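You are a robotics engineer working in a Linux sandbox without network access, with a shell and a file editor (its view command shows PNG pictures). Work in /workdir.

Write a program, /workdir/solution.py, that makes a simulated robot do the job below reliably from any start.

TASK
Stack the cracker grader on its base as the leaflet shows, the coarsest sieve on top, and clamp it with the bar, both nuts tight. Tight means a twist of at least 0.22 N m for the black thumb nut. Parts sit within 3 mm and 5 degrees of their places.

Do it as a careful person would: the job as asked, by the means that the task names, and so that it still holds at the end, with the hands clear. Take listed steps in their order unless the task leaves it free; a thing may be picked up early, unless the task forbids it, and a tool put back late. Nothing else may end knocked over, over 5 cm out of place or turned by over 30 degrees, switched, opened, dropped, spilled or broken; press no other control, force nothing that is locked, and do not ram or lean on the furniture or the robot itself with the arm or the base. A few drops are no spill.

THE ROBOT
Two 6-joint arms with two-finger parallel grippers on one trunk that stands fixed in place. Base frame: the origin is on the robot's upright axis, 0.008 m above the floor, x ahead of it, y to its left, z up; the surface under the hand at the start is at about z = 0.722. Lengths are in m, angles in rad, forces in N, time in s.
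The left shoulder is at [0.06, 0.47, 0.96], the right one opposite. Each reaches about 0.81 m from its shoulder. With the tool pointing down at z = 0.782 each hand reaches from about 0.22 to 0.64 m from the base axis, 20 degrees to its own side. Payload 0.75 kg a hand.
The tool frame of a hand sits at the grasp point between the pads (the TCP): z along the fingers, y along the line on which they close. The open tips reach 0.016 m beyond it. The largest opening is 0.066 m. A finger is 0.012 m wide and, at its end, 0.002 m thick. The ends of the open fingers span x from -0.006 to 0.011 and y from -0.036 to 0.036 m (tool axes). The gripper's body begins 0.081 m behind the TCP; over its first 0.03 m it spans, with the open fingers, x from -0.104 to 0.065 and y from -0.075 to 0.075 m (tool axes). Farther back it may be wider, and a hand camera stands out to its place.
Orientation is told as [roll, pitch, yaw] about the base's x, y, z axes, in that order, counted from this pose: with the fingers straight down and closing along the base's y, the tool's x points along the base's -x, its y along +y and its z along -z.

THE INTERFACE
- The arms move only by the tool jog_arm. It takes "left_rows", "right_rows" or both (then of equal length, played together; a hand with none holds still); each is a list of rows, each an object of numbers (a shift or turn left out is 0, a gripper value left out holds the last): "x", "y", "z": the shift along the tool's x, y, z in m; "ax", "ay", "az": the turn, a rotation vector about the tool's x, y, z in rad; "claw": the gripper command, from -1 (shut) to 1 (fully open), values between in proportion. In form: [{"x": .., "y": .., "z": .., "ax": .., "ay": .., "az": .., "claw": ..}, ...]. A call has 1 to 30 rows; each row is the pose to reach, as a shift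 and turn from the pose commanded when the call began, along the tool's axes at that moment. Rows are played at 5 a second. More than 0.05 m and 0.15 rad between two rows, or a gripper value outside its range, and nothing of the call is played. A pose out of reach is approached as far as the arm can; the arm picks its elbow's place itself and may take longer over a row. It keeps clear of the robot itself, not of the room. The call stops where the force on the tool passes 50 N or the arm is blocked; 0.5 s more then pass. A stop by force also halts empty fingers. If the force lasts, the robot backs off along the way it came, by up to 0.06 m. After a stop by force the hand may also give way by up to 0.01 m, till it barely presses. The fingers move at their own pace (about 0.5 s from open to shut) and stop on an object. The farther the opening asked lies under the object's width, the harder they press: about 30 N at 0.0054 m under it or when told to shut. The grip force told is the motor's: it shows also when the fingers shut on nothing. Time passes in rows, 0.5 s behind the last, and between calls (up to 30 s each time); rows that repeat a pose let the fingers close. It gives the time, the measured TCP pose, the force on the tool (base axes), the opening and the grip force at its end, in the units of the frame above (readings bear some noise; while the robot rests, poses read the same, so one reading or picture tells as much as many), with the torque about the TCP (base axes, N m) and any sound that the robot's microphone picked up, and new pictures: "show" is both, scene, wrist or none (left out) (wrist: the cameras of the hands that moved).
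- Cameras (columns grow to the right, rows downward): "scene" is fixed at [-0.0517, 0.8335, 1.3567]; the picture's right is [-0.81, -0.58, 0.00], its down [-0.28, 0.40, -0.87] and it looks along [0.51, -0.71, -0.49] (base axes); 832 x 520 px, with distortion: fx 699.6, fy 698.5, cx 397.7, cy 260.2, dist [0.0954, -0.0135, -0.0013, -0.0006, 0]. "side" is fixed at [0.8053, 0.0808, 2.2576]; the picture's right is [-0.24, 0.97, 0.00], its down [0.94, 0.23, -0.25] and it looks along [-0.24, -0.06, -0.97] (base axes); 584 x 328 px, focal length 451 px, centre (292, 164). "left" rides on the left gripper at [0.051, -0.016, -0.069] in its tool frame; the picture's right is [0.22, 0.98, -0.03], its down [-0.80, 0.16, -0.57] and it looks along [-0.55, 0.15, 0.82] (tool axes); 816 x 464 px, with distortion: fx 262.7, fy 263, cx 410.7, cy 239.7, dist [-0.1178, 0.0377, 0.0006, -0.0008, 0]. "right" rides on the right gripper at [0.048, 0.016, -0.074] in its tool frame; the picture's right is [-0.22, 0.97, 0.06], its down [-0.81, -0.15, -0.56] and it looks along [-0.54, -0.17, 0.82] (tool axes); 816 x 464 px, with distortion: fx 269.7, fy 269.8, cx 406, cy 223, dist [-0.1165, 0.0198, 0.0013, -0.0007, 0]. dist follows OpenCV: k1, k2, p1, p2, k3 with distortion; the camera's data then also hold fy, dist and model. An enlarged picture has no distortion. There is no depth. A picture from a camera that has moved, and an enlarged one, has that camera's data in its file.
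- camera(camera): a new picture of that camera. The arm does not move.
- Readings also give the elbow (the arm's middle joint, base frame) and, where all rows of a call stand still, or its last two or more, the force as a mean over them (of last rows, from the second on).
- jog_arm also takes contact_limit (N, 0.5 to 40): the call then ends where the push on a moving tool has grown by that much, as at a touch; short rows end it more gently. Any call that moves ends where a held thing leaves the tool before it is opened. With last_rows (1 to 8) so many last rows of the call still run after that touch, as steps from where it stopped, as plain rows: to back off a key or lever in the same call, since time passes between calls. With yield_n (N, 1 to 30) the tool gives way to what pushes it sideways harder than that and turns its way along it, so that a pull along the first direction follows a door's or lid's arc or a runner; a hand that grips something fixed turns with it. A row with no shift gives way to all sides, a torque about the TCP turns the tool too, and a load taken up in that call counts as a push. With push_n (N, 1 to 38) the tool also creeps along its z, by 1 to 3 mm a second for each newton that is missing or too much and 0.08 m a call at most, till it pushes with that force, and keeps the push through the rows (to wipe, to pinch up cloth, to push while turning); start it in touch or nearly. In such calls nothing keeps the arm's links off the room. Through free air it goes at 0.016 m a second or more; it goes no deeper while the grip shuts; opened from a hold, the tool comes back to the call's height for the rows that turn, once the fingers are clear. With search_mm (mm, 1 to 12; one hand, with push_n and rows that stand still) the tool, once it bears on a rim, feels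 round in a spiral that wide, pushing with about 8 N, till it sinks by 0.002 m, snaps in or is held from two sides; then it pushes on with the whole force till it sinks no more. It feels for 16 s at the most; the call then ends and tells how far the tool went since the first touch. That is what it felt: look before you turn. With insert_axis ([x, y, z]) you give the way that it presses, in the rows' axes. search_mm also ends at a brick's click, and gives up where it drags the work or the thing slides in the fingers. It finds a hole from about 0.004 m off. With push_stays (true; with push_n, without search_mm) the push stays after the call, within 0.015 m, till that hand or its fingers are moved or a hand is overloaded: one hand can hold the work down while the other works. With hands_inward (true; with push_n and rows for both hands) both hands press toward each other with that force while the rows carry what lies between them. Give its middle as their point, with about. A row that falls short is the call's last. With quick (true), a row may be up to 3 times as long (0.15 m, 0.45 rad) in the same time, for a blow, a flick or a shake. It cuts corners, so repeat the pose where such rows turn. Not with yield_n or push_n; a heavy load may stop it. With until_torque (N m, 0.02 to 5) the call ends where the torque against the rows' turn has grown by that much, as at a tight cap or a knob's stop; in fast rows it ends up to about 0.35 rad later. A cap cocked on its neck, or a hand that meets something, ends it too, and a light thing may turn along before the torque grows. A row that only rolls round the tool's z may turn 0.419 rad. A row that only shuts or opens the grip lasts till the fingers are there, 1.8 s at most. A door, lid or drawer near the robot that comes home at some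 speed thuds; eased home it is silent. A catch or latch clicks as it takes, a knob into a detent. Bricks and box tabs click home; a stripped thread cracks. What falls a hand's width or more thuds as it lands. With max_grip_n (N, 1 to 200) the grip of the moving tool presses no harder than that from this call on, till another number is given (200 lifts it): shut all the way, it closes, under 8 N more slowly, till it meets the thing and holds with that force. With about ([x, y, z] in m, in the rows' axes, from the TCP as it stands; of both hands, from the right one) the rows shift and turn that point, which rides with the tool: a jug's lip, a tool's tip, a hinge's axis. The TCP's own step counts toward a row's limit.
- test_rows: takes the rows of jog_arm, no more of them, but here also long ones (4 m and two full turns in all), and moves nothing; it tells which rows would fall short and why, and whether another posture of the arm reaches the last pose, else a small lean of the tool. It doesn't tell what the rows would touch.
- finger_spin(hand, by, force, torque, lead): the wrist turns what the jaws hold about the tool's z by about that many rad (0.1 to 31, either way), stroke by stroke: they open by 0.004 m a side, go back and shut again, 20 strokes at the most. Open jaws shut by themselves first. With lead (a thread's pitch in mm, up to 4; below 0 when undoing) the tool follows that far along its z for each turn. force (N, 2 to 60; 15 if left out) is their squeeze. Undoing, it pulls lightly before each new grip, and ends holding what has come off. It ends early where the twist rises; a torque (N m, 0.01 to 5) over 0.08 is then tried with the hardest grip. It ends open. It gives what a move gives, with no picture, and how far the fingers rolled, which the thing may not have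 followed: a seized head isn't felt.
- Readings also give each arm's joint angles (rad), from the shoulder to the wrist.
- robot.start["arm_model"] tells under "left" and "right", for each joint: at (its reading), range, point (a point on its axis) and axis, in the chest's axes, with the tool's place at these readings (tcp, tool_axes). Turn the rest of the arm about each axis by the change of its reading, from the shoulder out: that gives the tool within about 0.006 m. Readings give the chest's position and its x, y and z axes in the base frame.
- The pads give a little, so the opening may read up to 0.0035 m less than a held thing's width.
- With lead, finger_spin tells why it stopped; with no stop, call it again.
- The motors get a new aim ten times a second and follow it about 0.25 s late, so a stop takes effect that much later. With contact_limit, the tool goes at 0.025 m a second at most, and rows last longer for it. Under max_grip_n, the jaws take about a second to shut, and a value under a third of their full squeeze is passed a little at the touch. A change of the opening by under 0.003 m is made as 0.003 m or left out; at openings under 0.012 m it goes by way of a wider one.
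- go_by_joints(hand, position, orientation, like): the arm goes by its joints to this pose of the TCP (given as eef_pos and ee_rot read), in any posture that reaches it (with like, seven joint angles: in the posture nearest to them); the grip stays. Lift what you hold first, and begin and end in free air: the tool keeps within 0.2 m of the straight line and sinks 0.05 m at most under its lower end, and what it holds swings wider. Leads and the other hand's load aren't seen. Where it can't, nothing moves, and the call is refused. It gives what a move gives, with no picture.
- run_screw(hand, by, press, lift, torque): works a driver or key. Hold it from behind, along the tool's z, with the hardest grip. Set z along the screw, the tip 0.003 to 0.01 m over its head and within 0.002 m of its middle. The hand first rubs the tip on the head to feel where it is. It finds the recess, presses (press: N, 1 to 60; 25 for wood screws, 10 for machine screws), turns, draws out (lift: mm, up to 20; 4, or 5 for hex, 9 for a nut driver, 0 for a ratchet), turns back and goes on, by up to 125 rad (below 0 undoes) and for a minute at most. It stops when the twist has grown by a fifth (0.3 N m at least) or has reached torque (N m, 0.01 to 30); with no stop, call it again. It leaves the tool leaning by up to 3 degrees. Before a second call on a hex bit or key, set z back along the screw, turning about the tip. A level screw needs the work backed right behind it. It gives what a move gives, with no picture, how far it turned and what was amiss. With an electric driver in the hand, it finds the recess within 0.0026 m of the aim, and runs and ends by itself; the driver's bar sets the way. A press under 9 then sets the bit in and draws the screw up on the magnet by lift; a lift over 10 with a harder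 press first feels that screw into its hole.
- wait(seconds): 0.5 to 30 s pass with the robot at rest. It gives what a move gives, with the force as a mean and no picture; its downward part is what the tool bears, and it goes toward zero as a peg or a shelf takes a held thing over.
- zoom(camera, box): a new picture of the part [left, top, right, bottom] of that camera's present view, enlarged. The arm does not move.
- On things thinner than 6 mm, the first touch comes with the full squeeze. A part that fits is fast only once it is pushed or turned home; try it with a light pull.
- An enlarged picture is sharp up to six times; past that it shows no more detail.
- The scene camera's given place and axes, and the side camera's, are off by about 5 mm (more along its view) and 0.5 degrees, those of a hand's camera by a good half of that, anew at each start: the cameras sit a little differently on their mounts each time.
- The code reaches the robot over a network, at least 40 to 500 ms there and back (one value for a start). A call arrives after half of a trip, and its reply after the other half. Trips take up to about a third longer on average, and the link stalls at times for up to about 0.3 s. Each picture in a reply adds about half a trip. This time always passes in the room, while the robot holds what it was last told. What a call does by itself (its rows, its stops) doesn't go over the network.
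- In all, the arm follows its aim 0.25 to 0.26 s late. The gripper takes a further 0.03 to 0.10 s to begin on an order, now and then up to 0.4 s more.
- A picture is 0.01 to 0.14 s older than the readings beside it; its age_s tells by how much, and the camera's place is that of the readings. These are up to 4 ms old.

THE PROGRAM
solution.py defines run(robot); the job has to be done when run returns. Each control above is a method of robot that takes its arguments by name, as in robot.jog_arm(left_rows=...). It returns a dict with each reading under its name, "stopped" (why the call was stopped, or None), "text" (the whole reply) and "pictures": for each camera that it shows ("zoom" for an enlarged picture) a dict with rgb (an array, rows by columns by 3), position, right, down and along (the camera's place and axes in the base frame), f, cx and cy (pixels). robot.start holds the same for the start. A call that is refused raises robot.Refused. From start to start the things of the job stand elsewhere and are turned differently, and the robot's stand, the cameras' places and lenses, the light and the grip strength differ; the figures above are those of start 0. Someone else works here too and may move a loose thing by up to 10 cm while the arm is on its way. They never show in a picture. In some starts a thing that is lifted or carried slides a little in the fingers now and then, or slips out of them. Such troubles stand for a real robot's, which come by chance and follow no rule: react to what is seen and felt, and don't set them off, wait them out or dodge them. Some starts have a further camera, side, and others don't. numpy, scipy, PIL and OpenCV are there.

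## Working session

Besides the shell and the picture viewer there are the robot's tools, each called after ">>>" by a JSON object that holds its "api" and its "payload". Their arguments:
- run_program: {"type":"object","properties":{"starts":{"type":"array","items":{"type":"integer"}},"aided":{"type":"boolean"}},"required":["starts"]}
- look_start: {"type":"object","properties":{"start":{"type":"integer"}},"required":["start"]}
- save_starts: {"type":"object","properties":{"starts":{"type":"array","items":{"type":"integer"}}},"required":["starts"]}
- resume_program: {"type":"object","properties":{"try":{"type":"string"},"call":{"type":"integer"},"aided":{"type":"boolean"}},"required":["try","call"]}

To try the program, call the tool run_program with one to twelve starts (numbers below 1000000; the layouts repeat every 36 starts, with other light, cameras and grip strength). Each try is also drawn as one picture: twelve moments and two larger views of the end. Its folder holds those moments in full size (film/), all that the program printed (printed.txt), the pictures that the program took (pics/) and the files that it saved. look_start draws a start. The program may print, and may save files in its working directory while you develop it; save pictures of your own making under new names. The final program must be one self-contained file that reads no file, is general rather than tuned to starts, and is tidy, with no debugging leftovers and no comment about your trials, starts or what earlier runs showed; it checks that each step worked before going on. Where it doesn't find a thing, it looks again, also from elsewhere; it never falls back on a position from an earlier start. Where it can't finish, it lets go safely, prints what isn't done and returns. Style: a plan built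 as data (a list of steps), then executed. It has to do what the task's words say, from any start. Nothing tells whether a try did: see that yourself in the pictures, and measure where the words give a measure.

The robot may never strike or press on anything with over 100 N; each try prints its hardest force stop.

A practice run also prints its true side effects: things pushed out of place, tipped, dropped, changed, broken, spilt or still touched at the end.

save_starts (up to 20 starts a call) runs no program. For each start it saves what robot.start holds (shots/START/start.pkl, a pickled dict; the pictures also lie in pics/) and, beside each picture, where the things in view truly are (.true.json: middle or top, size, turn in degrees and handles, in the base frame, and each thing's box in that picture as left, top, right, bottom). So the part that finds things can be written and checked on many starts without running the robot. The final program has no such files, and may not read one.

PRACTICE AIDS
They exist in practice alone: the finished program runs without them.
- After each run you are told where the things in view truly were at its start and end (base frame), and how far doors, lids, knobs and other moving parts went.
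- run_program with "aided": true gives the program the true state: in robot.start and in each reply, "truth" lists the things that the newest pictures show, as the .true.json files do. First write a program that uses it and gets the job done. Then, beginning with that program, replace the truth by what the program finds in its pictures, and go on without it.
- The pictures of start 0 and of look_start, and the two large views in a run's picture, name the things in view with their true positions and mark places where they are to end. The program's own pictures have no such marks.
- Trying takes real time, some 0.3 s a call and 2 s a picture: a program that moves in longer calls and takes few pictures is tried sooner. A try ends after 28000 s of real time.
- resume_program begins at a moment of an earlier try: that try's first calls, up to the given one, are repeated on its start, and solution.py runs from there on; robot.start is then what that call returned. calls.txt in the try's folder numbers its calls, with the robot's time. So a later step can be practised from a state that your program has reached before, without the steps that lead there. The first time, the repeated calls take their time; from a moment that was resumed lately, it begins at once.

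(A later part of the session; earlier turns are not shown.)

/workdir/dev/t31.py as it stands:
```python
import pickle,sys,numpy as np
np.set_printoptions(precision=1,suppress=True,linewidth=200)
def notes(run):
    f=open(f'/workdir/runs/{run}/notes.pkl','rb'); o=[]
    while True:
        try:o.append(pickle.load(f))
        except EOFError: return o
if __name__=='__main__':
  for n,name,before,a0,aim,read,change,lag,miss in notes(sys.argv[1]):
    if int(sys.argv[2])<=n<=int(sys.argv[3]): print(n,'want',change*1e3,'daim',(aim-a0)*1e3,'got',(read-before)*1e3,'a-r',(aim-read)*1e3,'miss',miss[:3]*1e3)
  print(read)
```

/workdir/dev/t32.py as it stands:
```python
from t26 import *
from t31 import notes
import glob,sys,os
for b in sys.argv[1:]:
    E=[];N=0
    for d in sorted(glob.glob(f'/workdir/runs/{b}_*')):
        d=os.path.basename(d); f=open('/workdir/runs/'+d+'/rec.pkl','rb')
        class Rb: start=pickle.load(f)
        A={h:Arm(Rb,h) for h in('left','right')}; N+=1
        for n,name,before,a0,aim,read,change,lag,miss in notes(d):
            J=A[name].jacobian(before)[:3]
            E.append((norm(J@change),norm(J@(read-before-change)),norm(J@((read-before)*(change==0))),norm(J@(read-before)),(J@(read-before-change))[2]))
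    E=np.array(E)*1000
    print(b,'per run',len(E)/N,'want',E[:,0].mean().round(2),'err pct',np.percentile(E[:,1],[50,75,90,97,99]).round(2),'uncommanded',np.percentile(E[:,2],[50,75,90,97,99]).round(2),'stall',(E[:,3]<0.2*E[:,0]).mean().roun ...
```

>>> {"api": "run_program", "payload": {"starts": [1378,1417,1456,1497,1536,1573,1610,1649], "aided": true}}

```text
start 1378: the program ran to its end; ended at 1469 s after 605 calls; force stops 0; side effects: none; picture: runs/033_start1378/film.png
truly, at the start (base frame, m): grader base middle [0.481, -0.05, 0.827], turned -119.0 degrees; crumb pan middle [0.575, 0.337, 0.752], turned 160.0 degrees; medium sieve middle [0.428, 0.322, 0.752], turned 109.0 degrees; fine sieve middle [0.607, -0.243, 0.752], turned 167.0 degrees; coarse sieve middle [0.598, -0.413, 0.752], turned 124.0 degrees; grader lid middle [0.391, 0.164, 0.748], turned -73.0 degrees; clamp bar middle [0.42, -0.38, 0.741], turned -61.0 degrees; black thumb nut middle [0.48, -0.256, 0.742], turned -41.0 degrees; black thumb nut middle [0.49, -0.418, 0.742], turned 64.0 degrees; grader parts board middle [0.534, -0.357, 0.731], turned -82.0 degrees; grader parts board middle [0.486, 0.243, 0.731], turned -86.0 degrees; brown mailer left inner wall middle [0.415, -0.587, 0.728], turned to 0.0 degrees (shut 90.0, open 0.0); brown mailer left wall top middle [0.43, -0.612, 0.728], turned to 0.0 degrees (shut 90.0, open 0.0); brown mailer left back ear middle [0.521, -0.594, 0.728], turned to 0.0 degrees (shut 90.0, open 0.0); brown mailer left outer wall middle [0.446, -0.637, 0.728], turned to 0.0 degrees (shut 90.0, open 0.0); brown mailer left lid wing middle [0.606, -0.56, 0.728], turned to 0.0 degrees (shut 90.0, open 0.0)
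truly, at the end (base frame, m): grader base middle [0.481, -0.05, 0.827], turned -119.0 degrees; crumb pan middle [0.481, -0.05, 0.788], turned -174.0 degrees; medium sieve middle [0.48, -0.05, 0.815], turned -145.0 degrees; fine sieve middle [0.48, -0.051, 0.842], turned 166.0 degrees; coarse sieve middle [0.48, -0.051, 0.869], turned 123.0 degrees; grader lid middle [0.48, -0.051, 0.891], turned -162.0 degrees; clamp bar middle [0.481, -0.052, 0.911], turned -119.0 degrees; black thumb nut middle [0.52, 0.02, 0.923], turned -70.0 degrees; black thumb nut middle [0.441, -0.121, 0.923], turned -119.0 degrees; brown mailer left inner wall middle [0.415, -0.587, 0.728], turned to 0.0 degrees (shut 90.0, open 0.0); brown mailer left wall top middle [0.43, -0.612, 0.728], turned to 0.0 degrees (shut 90.0, open 0.0); brown mailer left outer wall middle [0.446, -0.637, 0.728], turned to 0.0 degrees (shut 90.0, open 0.0); brown mailer left front ear middle [0.374, -0.686, 0.728], turned to -0.0 degrees (shut 90.0, open 0.0); brown mailer left back ear middle [0.521, -0.594, 0.728], turned to 0.0 degrees (shut 90.0, open 0.0); grader parts board middle [0.534, -0.357, 0.731], turned -82.0 degrees; brown mailer left lid wing middle [0.606, -0.56, 0.728], turned to 0.0 degrees (shut 90.0, open 0.0)
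truly, parts that move: brown mailer left inner wall turns from 90 (shut) to 0 (open) degrees: 0 at the start, 0 to 0 on the way, 0 at the end; brown mailer left wall top turns from 90 (shut) to 0 (open) degrees: 0 at the start, 0 to 0 on the way, 0 at the end; brown mailer left back ear turns from 90 (shut) to 0 (open) degrees: 0 at the start, 0 to 0 on the way, 0 at the end; brown mailer left outer wall turns from 90 (shut) to 0 (open) degrees: 0 at the start, 0 to 0 on the way, 0 at the end; brown mailer left lid wing turns from 90 (shut) to 0 (open) degrees: 0 at the start, 0 to 0 on the way, 0 at the end; brown mailer left front ear turns from 90 (shut) to 0 (open) degrees: -0 at the start, -0 to -0 on the way, -0 at the end; brown mailer front wall turns from 90 (shut) to 0 (open) degrees: 0 at the start, 0 to 0 on the way, 0 at the end; brown mailer back wall turns from 90 (shut) to 0 (open) degrees: -0 at the start, -0 to -0 on the way, -0 at the end

start 1417: the program ran to its end; ended at 1766 s after 778 calls; force stops 0; side effects: none; picture: runs/033_start1417/film.png
truly, at the start (base frame, m): grader base middle [0.399, 0.082, 0.827], turned 177.0 degrees; crumb pan middle [0.546, -0.34, 0.753], turned 35.0 degrees; medium sieve middle [0.515, -0.121, 0.753], turned -152.0 degrees; fine sieve middle [0.498, 0.264, 0.753], turned 37.0 degrees; coarse sieve middle [0.618, 0.453, 0.753], turned -124.0 degrees; grader lid middle [0.418, 0.46, 0.749], turned -47.0 degrees; clamp bar middle [0.33, -0.106, 0.742], turned 84.0 degrees; black thumb nut middle [0.417, -0.187, 0.742], turned -159.0 degrees; black thumb nut middle [0.385, -0.293, 0.742], turned 123.0 degrees; grader parts board middle [0.441, -0.222, 0.732], turned -91.0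 degrees
truly, at the end (base frame, m): grader base middle [0.399, 0.083, 0.827], turned 177.0 degrees; crumb pan middle [0.399, 0.083, 0.789], turned 159.0 degrees; medium sieve middle [0.399, 0.084, 0.816], turned -168.0 degrees; fine sieve middle [0.399, 0.084, 0.842], turned 45.0 degrees; coarse sieve middle [0.399, 0.083, 0.869], turned -176.0 degrees; grader lid middle [0.4, 0.083, 0.892], turned 129.0 degrees; clamp bar middle [0.399, 0.083, 0.91], turned 177.0 degrees; black thumb nut middle [0.479, 0.079, 0.922], turned -26.0 degrees; black thumb nut middle [0.319, 0.087, 0.922], turned 85.0 degrees; brown mailer front wall middle [0.381, -0.537, 0.73], turned to 0.0 degrees (shut 90.0, open 0.0); brown mailer right front ear middle [0.28, -0.606, 0.73], turned to -0.0 degrees (shut 90.0, open 0.0); brown mailer middle [0.43, -0.609, 0.73], turned -146.0 degrees; brown mailer left front ear middle [0.482, -0.469, 0.73], turned to -0.0 degrees (shut 90.0, open 0.0); brown mailer right outer wall middle [0.326, -0.679, 0.73], turned to 0.0 degrees (shut 90.0, open 0.0); grader parts board middle [0.485, 0.367, 0.732], turned -94.0 degrees; brown mailer right wall top middle [0.302, -0.696, 0.73], turned to 0.0 degrees (shut 90.0, open 0.0)
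truly, parts that move: brown mailer front wall turns from 90 (shut) to 0 (open) degrees: 0 at the start, 0 to 0 on the way, 0 at the end; brown mailer right front ear turns from 90 (shut) to 0 (open) degrees: -0 at the start, -0 to -0 on the way, -0 at the end; brown mailer left front ear turns from 90 (shut) to 0 (open) degrees: -0 at the start, -0 to -0 on the way, -0 at the end; brown mailer right outer wall turns from 90 (shut) to 0 (open) degrees: 0 at the start, 0 to 0 on the way, 0 at the end; brown mailer right wall top turns from 90 (shut) to 0 (open) degrees: 0 at the start, 0 to 0 on the way, 0 at the end; brown mailer left outer wall turns from 90 (shut) to 0 (open) degrees: 0 at the start, 0 to 0 on the way, 0 at the end; brown mailer left wall top turns from 90 (shut) to 0 (open) degrees: 0 at the start, 0 to 0 on the way, 0 at the end; brown mailer left inner wall turns from 90 (shut) to 0 (open) degrees: 0 at the start, 0 to 0 on the way, 0 at the end

start 1456: the program ran to its end; ended at 1859 s after 843 calls; force stops 0; side effects: none; picture: runs/033_start1456/film.png
truly, at the start (base frame, m): grader base middle [0.517, -0.003, 0.823], turned -98.0 degrees; crumb pan middle [0.598, -0.433, 0.746], turned -52.0 degrees; medium sieve middle [0.384, 0.193, 0.746], turned -23.0 degrees; fine sieve middle [0.559, 0.371, 0.746], turned -124.0 degrees; coarse sieve middle [0.548, -0.255, 0.746], turned 122.0 degrees; grader lid middle [0.389, 0.368, 0.742], turned -147.0 degrees; clamp bar middle [0.367, -0.301, 0.735], turned -88.0 degrees; black thumb nut middle [0.354, -0.144, 0.728], turned -21.0 degrees; black thumb nut middle [0.449, -0.366, 0.735], turned -120.0 degrees; grader parts board middle [0.479, -0.317, 0.725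], turned -87.0 degrees; grader parts board middle [0.483, 0.276, 0.725], turned -94.0 degrees
truly, at the end (base frame, m): grader base middle [0.517, -0.003, 0.823], turned -98.0 degrees; crumb pan middle [0.517, -0.003, 0.784], turned -59.0 degrees; medium sieve middle [0.518, -0.003, 0.811], turned 94.0 degrees; fine sieve middle [0.517, -0.002, 0.839], turned -98.0 degrees; coarse sieve middle [0.517, -0.002, 0.867], turned 99.0 degrees; grader lid middle [0.517, -0.001, 0.89], turned 32.0 degrees; clamp bar middle [0.517, -0.003, 0.91], turned 82.0 degrees; black thumb nut middle [0.529, 0.079, 0.922], turned 176.0 degrees; black thumb nut middle [0.505, -0.085, 0.922], turned -36.0 degrees; brown mailer left front ear middle [0.378, -0.621, 0.723], turned to -0.0 degrees (shut 90.0, open 0.0); brown mailer left inner wall middle [0.455, -0.547, 0.723], turned to 0.0 degrees (shut 90.0, open 0.0); brown mailer left wall top middle [0.459, -0.576, 0.723], turned to 0.0 degrees (shut 90.0, open 0.0); brown mailer left outer wall middle [0.464, -0.605, 0.723], turned to 0.0 degrees (shut 90.0, open 0.0); grader parts board middle [0.479, -0.317, 0.725], turned -87.0 degrees; brown mailer left back ear middle [0.55, -0.595, 0.723], turned to 0.0 degrees (shut 90.0, open 0.0); brown mailer front wall middle [0.396, -0.742, 0.723], turned to 0.0 degrees (shut 90.0, open 0.0)
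truly, parts that move: brown mailer left front ear turns from 90 (shut) to 0 (open) degrees: -0 at the start, -0 to -0 on the way, -0 at the end; brown mailer left inner wall turns from 90 (shut) to 0 (open) degrees: 0 at the start, 0 to 0 on the way, 0 at the end; brown mailer left wall top turns from 90 (shut) to 0 (open) degrees: 0 at the start, 0 to 0 on the way, 0 at the end; brown mailer left outer wall turns from 90 (shut) to 0 (open) degrees: 0 at the start, 0 to 0 on the way, 0 at the end; brown mailer left back ear turns from 90 (shut) to 0 (open) degrees: 0 at the start, 0 to 0 on the way, 0 at the end; brown mailer front wall turns from 90 (shut) to 0 (open) degrees: 0 at the start, 0 to 0 on the way, 0 at the end; brown mailer left lid wing turns from 90 (shut) to 0 (open) degrees: 0 at the start, 0 to 0 on the way, 0 at the end; brown mailer back wall turns from 90 (shut) to 0 (open) degrees: -0 at the start, -0 to -0 on the way, -0 at the end

start 1497: the program ran to its end; ended at 1545 s after 724 calls; force stops 0; side effects: none; picture: runs/033_start1497/film.png
truly, at the start (base frame, m): grader base middle [0.398, -0.028, 0.833], turned -160.0 degrees; crumb pan middle [0.364, 0.215, 0.755], turned -125.0 degrees; medium sieve middle [0.522, 0.378, 0.755], turned 69.0 degrees; fine sieve middle [0.358, 0.369, 0.755], turned 172.0 degrees; coarse sieve middle [0.489, -0.415, 0.755], turned 64.0 degrees; grader lid middle [0.479, -0.231, 0.75], turned 126.0 degrees; clamp bar middle [0.27, -0.355, 0.743], turned 83.0 degrees; black thumb nut middle [0.326, -0.195, 0.744], turned 21.0 degrees; black thumb nut middle [0.329, -0.362, 0.744], turned 99.0 degrees; grader parts board middle [0.39, -0.309, 0.733], turned -92.0 degrees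; brown mailer left lid wing middle [0.383, -0.55, 0.731], turned to 0.0 degrees (shut 90.0, open 0.0); brown mailer left back ear middle [0.292, -0.549, 0.731], turned to 0.0 degrees (shut 90.0, open 0.0); grader parts board middle [0.435, 0.276, 0.733], turned -92.0 degrees; brown mailer left inner wall middle [0.196, -0.502, 0.731], turned to 0.0 degrees (shut 90.0, open 0.0); brown mailer left wall top middle [0.201, -0.531, 0.731], turned to 0.0 degrees (shut 90.0, open 0.0); brown mailer left outer wall middle [0.206, -0.561, 0.731], turned to 0.0 degrees (shut 90.0, open 0.0)
truly, at the end (base frame, m): grader base middle [0.399, -0.031, 0.833], turned -172.0 degrees; crumb pan middle [0.399, -0.03, 0.793], turned -26.0 degrees; medium sieve middle [0.398, -0.03, 0.821], turned 87.0 degrees; fine sieve middle [0.398, -0.03, 0.849], turned -62.0 degrees; coarse sieve middle [0.399, -0.031, 0.877], turned -49.0 degrees; grader lid middle [0.399, -0.031, 0.9], turned 145.0 degrees; clamp bar middle [0.4, -0.032, 0.92], turned -172.0 degrees; black thumb nut middle [0.482, -0.019, 0.933], turned 111.0 degrees; black thumb nut middle [0.316, -0.044, 0.933], turned 93.0 degrees; brown mailer left back ear middle [0.292, -0.549, 0.731], turned to 0.0 degrees (shut 90.0, open 0.0); brown mailer left lid wing middle [0.383, -0.55, 0.731], turned to 0.0 degrees (shut 90.0, open 0.0); brown mailer left wall top middle [0.201, -0.531, 0.731], turned to 0.0 degrees (shut 90.0, open 0.0); brown mailer left inner wall middle [0.196, -0.502, 0.731], turned to 0.0 degrees (shut 90.0, open 0.0); brown mailer left outer wall middle [0.206, -0.561, 0.731], turned to 0.0 degrees (shut 90.0, open 0.0); brown mailer lid middle [0.399, -0.655, 0.731], turned to -0.0 degrees (shut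 90.0, open 0.0); brown mailer back wall middle [0.314, -0.669, 0.731], turned to -0.0 degrees (shut 90.0, open 0.0)
truly, parts that move: brown mailer left lid wing turns from 90 (shut) to 0 (open) degrees: 0 at the start, 0 to 0 on the way, 0 at the end; brown mailer left back ear turns from 90 (shut) to 0 (open) degrees: 0 at the start, 0 to 0 on the way, 0 at the end; brown mailer left inner wall turns from 90 (shut) to 0 (open) degrees: 0 at the start, 0 to 0 on the way, 0 at the end; brown mailer left wall top turns from 90 (shut) to 0 (open) degrees: 0 at the start, 0 to 0 on the way, 0 at the end; brown mailer left outer wall turns from 90 (shut) to 0 (open) degrees: 0 at the start, 0 to 0 on the way, 0 at the end; brown mailer lid turns from 90 (shut) to 0 (open) degrees: -0 at the start, -0 to -0 on the way, -0 at the end; brown mailer back wall turns from 90 (shut) to 0 (open) degrees: -0 at the start, -0 to -0 on the way, -0 at the end; brown mailer tuck flap turns from 90 (shut) to 0 (open) degrees: -0 at the start, -0 to -0 on the way, -0 at the end

start 1536: the program ran to its end; ended at 1513 s after 687 calls; force stops 0; side effects: none; picture: runs/033_start1536/film.png
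truly, at the start (base frame, m): grader base middle [0.462, 0.132, 0.84], turned 173.0 degrees; crumb pan middle [0.565, 0.52, 0.763], turned 124.0 degrees; fine sieve middle [0.435, -0.093, 0.763], turned 81.0 degrees; medium sieve middle [0.506, -0.245, 0.763], turned 136.0 degrees; coarse sieve middle [0.346, 0.499, 0.763], turned -106.0 degrees; grader lid middle [0.402, 0.353, 0.758], turned 28.0 degrees; clamp bar middle [0.329, -0.154, 0.751], turned 89.0 degrees; black thumb nut middle [0.286, -0.025, 0.752], turned -38.0 degrees; black thumb nut middle [0.369, -0.221, 0.752], turned -118.0 degrees; grader parts board middle [0.431, -0.159, 0.741], turned -88.0 degrees; brown mailer left inner wall middle [0.398, -0.39, 0.738], turned to 0.0 degrees (shut 90.0, open 0.0); brown mailer left front ear middle [0.293, -0.407, 0.738], turned to -0.0 degrees (shut 90.0, open 0.0); brown mailer left wall top middle [0.385, -0.416, 0.738], turned to 0.0 degrees (shut 90.0, open 0.0); grader parts board middle [0.439, 0.419, 0.741], turned -87.0 degrees; brown mailer left outer wall middle [0.371, -0.443, 0.738], turned to 0.0 degrees (shut 90.0, open 0.0)
truly, at the end (base frame, m): grader base middle [0.463, 0.131, 0.84], turned 172.0 degrees; crumb pan middle [0.463, 0.131, 0.8], turned -3.0 degrees; fine sieve middle [0.463, 0.131, 0.828], turned 12.0 degrees; medium sieve middle [0.463, 0.13, 0.856], turned -123.0 degrees; coarse sieve middle [0.463, 0.13, 0.883], turned 8.0 degrees; grader lid middle [0.462, 0.129, 0.907], turned -129.0 degrees; clamp bar middle [0.464, 0.13, 0.927], turned 172.0 degrees; black thumb nut middle [0.546, 0.12, 0.939], turned 54.0 degrees; black thumb nut middle [0.38, 0.142, 0.939], turned -55.0 degrees; brown mailer middle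 [0.315, -0.555, 0.738], turned -117.0 degrees; brown mailer left outer wall middle [0.371, -0.443, 0.738], turned to 0.0 degrees (shut 90.0, open 0.0); brown mailer front wall middle [0.237, -0.515, 0.738], turned to 0.0 degrees (shut 90.0, open 0.0); brown mailer left front ear middle [0.293, -0.407, 0.738], turned to -0.0 degrees (shut 90.0, open 0.0); brown mailer left wall top middle [0.385, -0.416, 0.738], turned to 0.0 degrees (shut 90.0, open 0.0); brown mailer back wall middle [0.394, -0.594, 0.738], turned to -0.0 degrees (shut 90.0, open 0.0); brown mailer left back ear middle [0.448, -0.485, 0.738], turned to 0.0 degrees (shut 90.0, open 0.0)
truly, parts that move: brown mailer left inner wall turns from 90 (shut) to 0 (open) degrees: 0 at the start, 0 to 0 on the way, 0 at the end; brown mailer left front ear turns from 90 (shut) to 0 (open) degrees: -0 at the start, -0 to -0 on the way, -0 at the end; brown mailer left wall top turns from 90 (shut) to 0 (open) degrees: 0 at the start, 0 to 0 on the way, 0 at the end; brown mailer left outer wall turns from 90 (shut) to 0 (open) degrees: 0 at the start, 0 to 0 on the way, 0 at the end; brown mailer front wall turns from 90 (shut) to 0 (open) degrees: 0 at the start, 0 to 0 on the way, 0 at the end; brown mailer back wall turns from 90 (shut) to 0 (open) degrees: -0 at the start, -0 to -0 on the way, -0 at the end; brown mailer left back ear turns from 90 (shut) to 0 (open) degrees: 0 at the start, 0 to 0 on the way, 0 at the end; brown mailer lid turns from 90 (shut) to 0 (open) degrees: -0 at the start, -0 to -0 on the way, -0 at the end

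start 1573: the program ran to its end; ended at 985 s after 516 calls; force stops 0; side effects: none; picture: runs/033_start1573/film.png
truly, at the start (base frame, m): grader base middle [0.46, -0.001, 0.835], turned 101.0 degrees; crumb pan middle [0.57, 0.364, 0.752], turned 110.0 degrees; fine sieve middle [0.473, -0.374, 0.754], turned 50.0 degrees; medium sieve middle [0.462, -0.193, 0.754], turned 110.0 degrees; coarse sieve middle [0.324, 0.372, 0.754], turned 1.0 degrees; grader lid middle [0.364, 0.212, 0.749], turned -90.0 degrees; clamp bar middle [0.264, -0.196, 0.742], turned 96.0 degrees; black thumb nut middle [0.366, -0.28, 0.743], turned -143.0 degrees; black thumb nut middle [0.283, -0.38, 0.743], turned 135.0 degrees; grader parts board middle [0.401, -0.297, 0.732], turned -84.0 degrees; grader parts board middle [0.414, 0.298, 0.732], turned -88.0 degrees; brown mailer left lid wing middle [0.447, -0.563, 0.73], turned to 0.0 degrees (shut 90.0, open 0.0); brown mailer left back ear middle [0.375, -0.617, 0.73], turned to 0.0 degrees (shut 90.0, open 0.0); brown mailer tuck flap middle [0.58, -0.577, 0.73], turned to -0.0 degrees (shut 90.0, open 0.0); brown mailer lid middle [0.524, -0.637, 0.73], turned to -0.0 degrees (shut 90.0, open 0.0)
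truly, at the end (base frame, m): grader base middle [0.46, 0.0, 0.835], turned 101.0 degrees; crumb pan middle [0.46, 0.001, 0.793], turned 55.0 degrees; fine sieve middle [0.46, 0.0, 0.822], turned -28.0 degrees; medium sieve middle [0.461, 0.001, 0.851], turned 34.0 degrees; coarse sieve middle [0.46, 0.0, 0.88], turned 99.0 degrees; grader lid middle [0.459, 0.001, 0.904], turned 142.0 degrees; clamp bar middle [0.46, 0.001, 0.924], turned 101.0 degrees; black thumb nut middle [0.366, -0.28, 0.743], turned -143.0 degrees; black thumb nut middle [0.283, -0.38, 0.743], turned 135.0 degrees; brown mailer left lid wing middle [0.447, -0.563, 0.73], turned to 0.0 degrees (shut 90.0, open 0.0); brown mailer left back ear middle [0.375, -0.617, 0.73], turned to 0.0 degrees (shut 90.0, open 0.0); brown mailer left inner wall middle [0.27, -0.638, 0.73], turned to 0.0 degrees (shut 90.0, open 0.0); brown mailer left wall top middle [0.291, -0.658, 0.73], turned to 0.0 degrees (shut 90.0, open 0.0); brown mailer left outer wall middle [0.313, -0.678, 0.73], turned to 0.0 degrees (shut 90.0, open 0.0); grader parts board middle [0.401, -0.297, 0.732], turned -84.0 degrees; grader parts board middle [0.414, 0.298, 0.732], turned -88.0 degrees
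truly, parts that move: brown mailer left lid wing turns from 90 (shut) to 0 (open) degrees: 0 at the start, 0 to 0 on the way, 0 at the end; brown mailer left back ear turns from 90 (shut) to 0 (open) degrees: 0 at the start, 0 to 0 on the way, 0 at the end; brown mailer tuck flap turns from 90 (shut) to 0 (open) degrees: -0 at the start, -0 to -0 on the way, -0 at the end; brown mailer lid turns from 90 (shut) to 0 (open) degrees: -0 at the start, -0 to -0 on the way, -0 at the end; brown mailer left inner wall turns from 90 (shut) to 0 (open) degrees: 0 at the start, 0 to 0 on the way, 0 at the end; brown mailer left wall top turns from 90 (shut) to 0 (open) degrees: 0 at the start, 0 to 0 on the way, 0 at the end; brown mailer left outer wall turns from 90 (shut) to 0 (open) degrees: 0 at the start, 0 to 0 on the way, 0 at the end; brown mailer back wall turns from 90 (shut) to 0 (open) degrees: -0 at the start, -0 to -0 on the way, -0 at the end

start 1610: the program ran to its end; ended at 1566 s after 609 calls; force stops 0; side effects: none; picture: runs/033_start1610/film.png
truly, at the start (base frame, m): grader base middle [0.434, -0.045, 0.83], turned -85.0 degrees; crumb pan middle [0.421, 0.324, 0.758], turned -129.0 degrees; fine sieve middle [0.596, 0.289, 0.758], turned 161.0 degrees; medium sieve middle [0.358, 0.197, 0.758], turned -112.0 degrees; coarse sieve middle [0.568, -0.456, 0.758], turned 138.0 degrees; grader lid middle [0.484, -0.265, 0.754], turned -176.0 degrees; clamp bar middle [0.324, -0.368, 0.747], turned -92.0 degrees; black thumb nut middle [0.386, -0.269, 0.747], turned 64.0 degrees; black thumb nut middle [0.375, -0.406, 0.747], turned -53.0 degrees; grader parts board middle [0.434, -0.354, 0.737], turned -88.0 degrees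; brown mailer left inner wall middle [0.373, -0.539, 0.734], turned to 0.0 degrees (shut 90.0, open 0.0); grader parts board middle [0.465, 0.235, 0.737], turned -101.0 degrees; brown mailer left wall top middle [0.381, -0.568, 0.734], turned to 0.0 degrees (shut 90.0, open 0.0); brown mailer left back ear middle [0.474, -0.575, 0.734], turned to 0.0 degrees (shut 90.0, open 0.0); brown mailer left outer wall middle [0.39, -0.596, 0.734], turned to 0.0 degrees (shut 90.0, open 0.0); brown mailer left lid wing middle [0.564, -0.565, 0.734], turned to 0.0 degrees (shut 90.0, open 0.0)
truly, at the end (base frame, m): grader base middle [0.43, -0.048, 0.83], turned -84.0 degrees; crumb pan middle [0.43, -0.049, 0.792], turned -27.0 degrees; fine sieve middle [0.43, -0.049, 0.818], turned 146.0 degrees; medium sieve middle [0.43, -0.049, 0.845], turned 11.0 degrees; coarse sieve middle [0.431, -0.049, 0.871], turned 85.0 degrees; grader lid middle [0.43, -0.048, 0.893], turned 61.0 degrees; clamp bar middle [0.43, -0.048, 0.911], turned 97.0 degrees; black thumb nut middle [0.422, 0.03, 0.923], turned -153.0 degrees; black thumb nut middle [0.439, -0.127, 0.923], turned -33.0 degrees; brown mailer left inner wall middle [0.373, -0.539, 0.734], turned to 0.0 degrees (shut 90.0, open 0.0); brown mailer left wall top middle [0.381, -0.568, 0.734], turned to 0.0 degrees (shut 90.0, open 0.0); brown mailer left outer wall middle [0.39, -0.596, 0.734], turned to 0.0 degrees (shut 90.0, open 0.0); brown mailer left front ear middle [0.307, -0.623, 0.734], turned to -0.0 degrees (shut 90.0, open 0.0); brown mailer left back ear middle [0.474, -0.575, 0.734], turned to 0.0 degrees (shut 90.0, open 0.0); grader parts board middle [0.434, -0.354, 0.737], turned -88.0 degrees; brown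 mailer left lid wing middle [0.564, -0.565, 0.734], turned to 0.0 degrees (shut 90.0, open 0.0)
truly, parts that move: brown mailer left inner wall turns from 90 (shut) to 0 (open) degrees: 0 at the start, 0 to 0 on the way, 0 at the end; brown mailer left wall top turns from 90 (shut) to 0 (open) degrees: 0 at the start, 0 to 0 on the way, 0 at the end; brown mailer left back ear turns from 90 (shut) to 0 (open) degrees: 0 at the start, 0 to 0 on the way, 0 at the end; brown mailer left outer wall turns from 90 (shut) to 0 (open) degrees: 0 at the start, 0 to 0 on the way, 0 at the end; brown mailer left lid wing turns from 90 (shut) to 0 (open) degrees: 0 at the start, 0 to 0 on the way, 0 at the end; brown mailer left front ear turns from 90 (shut) to 0 (open) degrees: -0 at the start, -0 to -0 on the way, -0 at the end; brown mailer front wall turns from 90 (shut) to 0 (open) degrees: 0 at the start, 0 to 0 on the way, 0 at the end; brown mailer back wall turns from 90 (shut) to 0 (open) degrees: -0 at the start, -0 to -0 on the way, -0 at the end

start 1649: the program ran to its end; ended at 1818 s after 750 calls; force stops 0; side effects: none; picture: runs/033_start1649/film.png
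truly, at the start (base frame, m): grader base middle [0.346, 0.036, 0.837], turned 91.0 degrees; crumb pan middle [0.477, 0.454, 0.758], turned -87.0 degrees; medium sieve middle [0.299, 0.268, 0.758], turned 38.0 degrees; fine sieve middle [0.514, -0.144, 0.758], turned 151.0 degrees; coarse sieve middle [0.574, -0.34, 0.758], turned -14.0 degrees; grader lid middle [0.287, 0.414, 0.754], turned -97.0 degrees; clamp bar middle [0.37, -0.255, 0.747], turned 98.0 degrees; black thumb nut middle [0.393, -0.138, 0.747], turned 151.0 degrees; black thumb nut middle [0.427, -0.313, 0.747], turned -122.0 degrees; grader parts board middle [0.473, -0.233, 0.737], turned -80.0 degrees; brown mailer left inner wall middle [0.452, -0.449, 0.734], turned to 0.0 degrees (shut 90.0, open 0.0); brown mailer left front ear middle [0.353, -0.489, 0.734], turned to -0.0 degrees (shut 90.0, open 0.0); brown mailer left wall top middle [0.445, -0.478, 0.734], turned to 0.0 degrees (shut 90.0, open 0.0); brown mailer left outer wall middle [0.438, -0.507, 0.734], turned to 0.0 degrees (shut 90.0, open 0.0); grader parts board middle [0.356, 0.348, 0.737], turned -84.0 degrees; grader leaflet middle [0.721, 0.212, 0.866], turned -87.0 degrees
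truly, at the end (base frame, m): grader base middle [0.346, 0.022, 0.837], turned 89.0 degrees; crumb pan middle [0.346, 0.022, 0.796], turned 33.0 degrees; medium sieve middle [0.346, 0.022, 0.825], turned -99.0 degrees; fine sieve middle [0.346, 0.022, 0.853], turned 162.0 degrees; coarse sieve middle [0.346, 0.022, 0.881], turned -5.0 degrees; grader lid middle [0.346, 0.022, 0.905], turned 73.0 degrees; clamp bar middle [0.346, 0.022, 0.925], turned -91.0 degrees; black thumb nut middle [0.347, 0.107, 0.937], turned 176.0 degrees; black thumb nut middle [0.344, -0.062, 0.937], turned -10.0 degrees; brown mailer left front ear middle [0.353, -0.489, 0.734], turned to -0.0 degrees (shut 90.0, open 0.0); brown mailer front wall middle [0.322, -0.607, 0.734], turned to 0.0 degrees (shut 90.0, open 0.0); brown mailer left outer wall middle [0.438, -0.507, 0.734], turned to 0.0 degrees (shut 90.0, open 0.0); brown mailer left wall top middle [0.445, -0.478, 0.734], turned to 0.0 degrees (shut 90.0, open 0.0); grader parts board middle [0.356, 0.348, 0.737], turned -84.0 degrees; brown mailer left inner wall middle [0.452, -0.449, 0.734], turned to 0.0 degrees (shut 90.0, open 0.0); brown mailer middle [0.407, -0.628, 0.734], turned -104.0 degrees
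truly, parts that move: brown mailer left inner wall turns from 90 (shut) to 0 (open) degrees: 0 at the start, 0 to 0 on the way, 0 at the end; brown mailer left front ear turns from 90 (shut) to 0 (open) degrees: -0 at the start, -0 to -0 on the way, -0 at the end; brown mailer left wall top turns from 90 (shut) to 0 (open) degrees: 0 at the start, 0 to 0 on the way, 0 at the end; brown mailer left outer wall turns from 90 (shut) to 0 (open) degrees: 0 at the start, 0 to 0 on the way, 0 at the end; brown mailer front wall turns from 90 (shut) to 0 (open) degrees: 0 at the start, 0 to 0 on the way, 0 at the end; brown mailer left back ear turns from 90 (shut) to 0 (open) degrees: 0 at the start, 0 to 0 on the way, 0 at the end; brown mailer back wall turns from 90 (shut) to 0 (open) degrees: -0 at the start, -0 to -0 on the way, -0 at the end; brown mailer left lid wing turns from 90 (shut) to 0 (open) degrees: 0 at the start, 0 to 0 on the way, 0 at the end
```

```bash
cd /workdir; dev/sm 033 190 20; cd dev; python3 t32.py 031 033
```

```text
== 033_start1378 605 1468.5 s real time 2064
 469 1037 tightened 0.44 gap 0.03 left -0.1 T(521 21 923 y-71 t0) T(481 -50 827 y-119 t0 s0.966)
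 603 1457 tightened 0.36 gap 0.24 left -0.1 T(441 -121 923 y-119 t0) T(481 -50 827 y-119 t0 s0.966)
  end T(481 -50 827 y-119 t0 s0.966) p(-0.0 0.6|0 0) m(-0.4 0.1|-1 0) f(-0.8 -0.4|-1 -1) c(-0.3 -0.5|-1 -1) l(-0.1 -0.2|-1 -1) b(0.3 -1.3|0 -2)
== 033_start1417 778 1766.1 s real time 2441
 [call 134 jog_arm ['stopped: stopped in row 5 (right hand): the held thing left the tool; the commanded pose is now the measured one', 'stopped in row 5 (right hand): the held thing left th
Trouble at 'set the first sieve on the pan': the right arm stopped: stopped in row 5 (right hand): the held thing left the tool; the commanded pose is now the measured one
 [call 325 jog_arm ['stopped: stopped in row 5 (left hand): the held thing left the tool; the commanded pose is now the measured one', 'stopped in row 5 (left hand): the held thing left the 
Trouble at 'put the lid on': the left arm stopped: stopped in row 5 (left hand): the held thing left the tool; the commanded pose is now the measured one
 600 1256 tightened 0.37 gap 0.20 left -0.8 T(480 80 922 y-26 t0) T(400 83 827 y178 t0 s0.955)
 746 1688 tightened 0.39 gap 0.17 left -1.6 T(319 87 922 y85 t0) T(399 83 827 y177 t0 s0.955)
  end T(399 83 827 y177 t0 s0.955) p(-0.3 0.4|0 0) m(-0.3 0.9|0 1) f(-0.4 0.6|0 1) c(-0.1 0.2|0 0) l(0.5 0.3|1 0) b(-0.2 0.5|0 0)
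== 033_start1456 843 1859.2 s real time 2538
Trouble at 'put the lid on': the lid does not go onto its place
Trouble at 'put the lid on': the lid does not go onto its place
 713 1461 tightened 0.38 gap 0.34 left -0.7 T(529 79 922 y175 t0) T(517 -3 823 y-98 t0 s0.991)
 841 1849 tightened 0.47 gap 0.12 left -0.2 T(505 -85 922 y-36 t0) T(517 -3 823 y-98 t0 s0.991)
  end T(517 -3 823 y-98 t0 s0.991) p(-0.1 -0.1|0 0) m(0.5 0.3|1 0) f(0.4 0.7|0 1) c(-0.0 1.2|0 1) l(-0.8 1.5|0 2) b(-0.1 -0.4|0 0)
== 033_start1497 724 1545.3 s real time 2313
 591 1106 tightened 0.42 gap 0.12 left -0.7 T(480 -1 933 y118 t0) T(399 -24 833 y-164 t0 s1.002)
 721 1525 tightened 0.37 gap 0.12 left 0.3 T(316 -44 933 y93 t0) T(399 -31 833 y-172 t0 s1.002)
  end T(399 -31 833 y-172 t0 s1.002) p(-2.1 -0.6|0 1) m(-2.3 -0.4|-1 1) f(-1.9 -1.2|-1 1) c(-1.3 -1.7|0 0) l(-0.9 -2.0|0 0) b(0.5 -1.3|1 -1)
== 033_start1536 687 1512.9 s real time 2129
Trouble at 'set the coarse sieve on top': the coarse sieve is not where it was
Trouble at 'set the coarse sieve on top': the coarse sieve is not where it was
 512 1035 tightened 0.40 gap 0.11 left -0.8 T(547 121 939 y54 t0) T(464 132 840 y173 t0 s0.996)
 684 1500 tightened 0.44 gap 0.34 left -0.5 T(380 142 939 y-55 t0) T(463 131 840 y172 t0 s0.996)
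  end T(463 131 840 y172 t0 s0.996) p(-0.3 0.1|0 0) f(-0.6 -0.3|0 0) m(-0.7 -0.9|0 -1) c(-0.8 -1.1|0 -1) l(-1.4 -1.5|-1 -2) b(0.8 -0.4|1 -1)
== 033_start1573 516 984.9 s real time 1223
Trouble at 'set the first sieve on the pan': the fine sieve does not sit right
Trouble at 'start the first nut': the nut is not where it was
Trouble at 'start the first nut': the nut is not where it was
Trouble at 'start the first nut': the nut is not where it was
Trouble at 'start the first nut': the nut is not where it was
Trouble at 'start the first nut': the nut is not where it was
Trouble at 'start the first nut': the nut is not where it was
Trouble at 'start the first nut': the nut is not where it was
GAVE UP
  end T(460 -1 835 y101 t0 s1.029)
== 033_start1610 609 1565.8 s real time 2170
 483 1135 tightened 0.40 gap 0.41 left -0.7 T(421 32 923 y-153 t0) T(430 -46 830 y-83 t0 s0.941)
 607 1554 tightened 0.46 gap 0.16 left -0.3 T(439 -127 923 y-33 t0) T(430 -48 830 y-84 t0 s0.941)
  end T(430 -48 830 y-84 t0 s0.941) p(-0.2 -0.4|0 -1) f(0.0 -0.5|0 -1) m(-0.0 -0.7|0 -1) c(0.3 -0.6|1 -1) l(0.0 -0.4|0 0) b(-0.1 -0.1|0 0)
== 033_start1649 750 1818.1 s real time 2384
 456 973 tightened 0.44 gap 0.22 left -1.8 T(348 118 937 y177 t0) T(348 34 837 y90 t0 s1.009)
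Trouble at 'start the second nut': the nut does not go onto its place
 748 1808 tightened 0.48 gap 0.20 left -0.5 T(344 -62 937 y-10 t0) T(346 22 837 y89 t0 s1.009)
  end T(346 22 837 y89 t0 s1.009) p(0.3 -0.4|0 0) m(-0.4 -0.3|0 0) f(-0.5 -0.2|0 0) c(-0.5 -0.4|0 0) l(-0.6 -0.2|0 0) b(0.0 0.1|0 0)
031 per run 180.25 want 2.34 err pct [1.3 2.  3.  5.  7.5] uncommanded [0.6 1.1 1.8 3.1 4.2] stall 0.097 dz [-4.9 -3.3 -1.8  0.1  2.   3.2  5.6]
033 per run 182.375 want 2.37 err pct [1.4 2.1 2.9 4.6 6.8] uncommanded [0.6 1.2 2.1 3.5 4.5] stall 0.077 dz [-5.4 -3.6 -2.   0.1  2.   3.   5.4]
```

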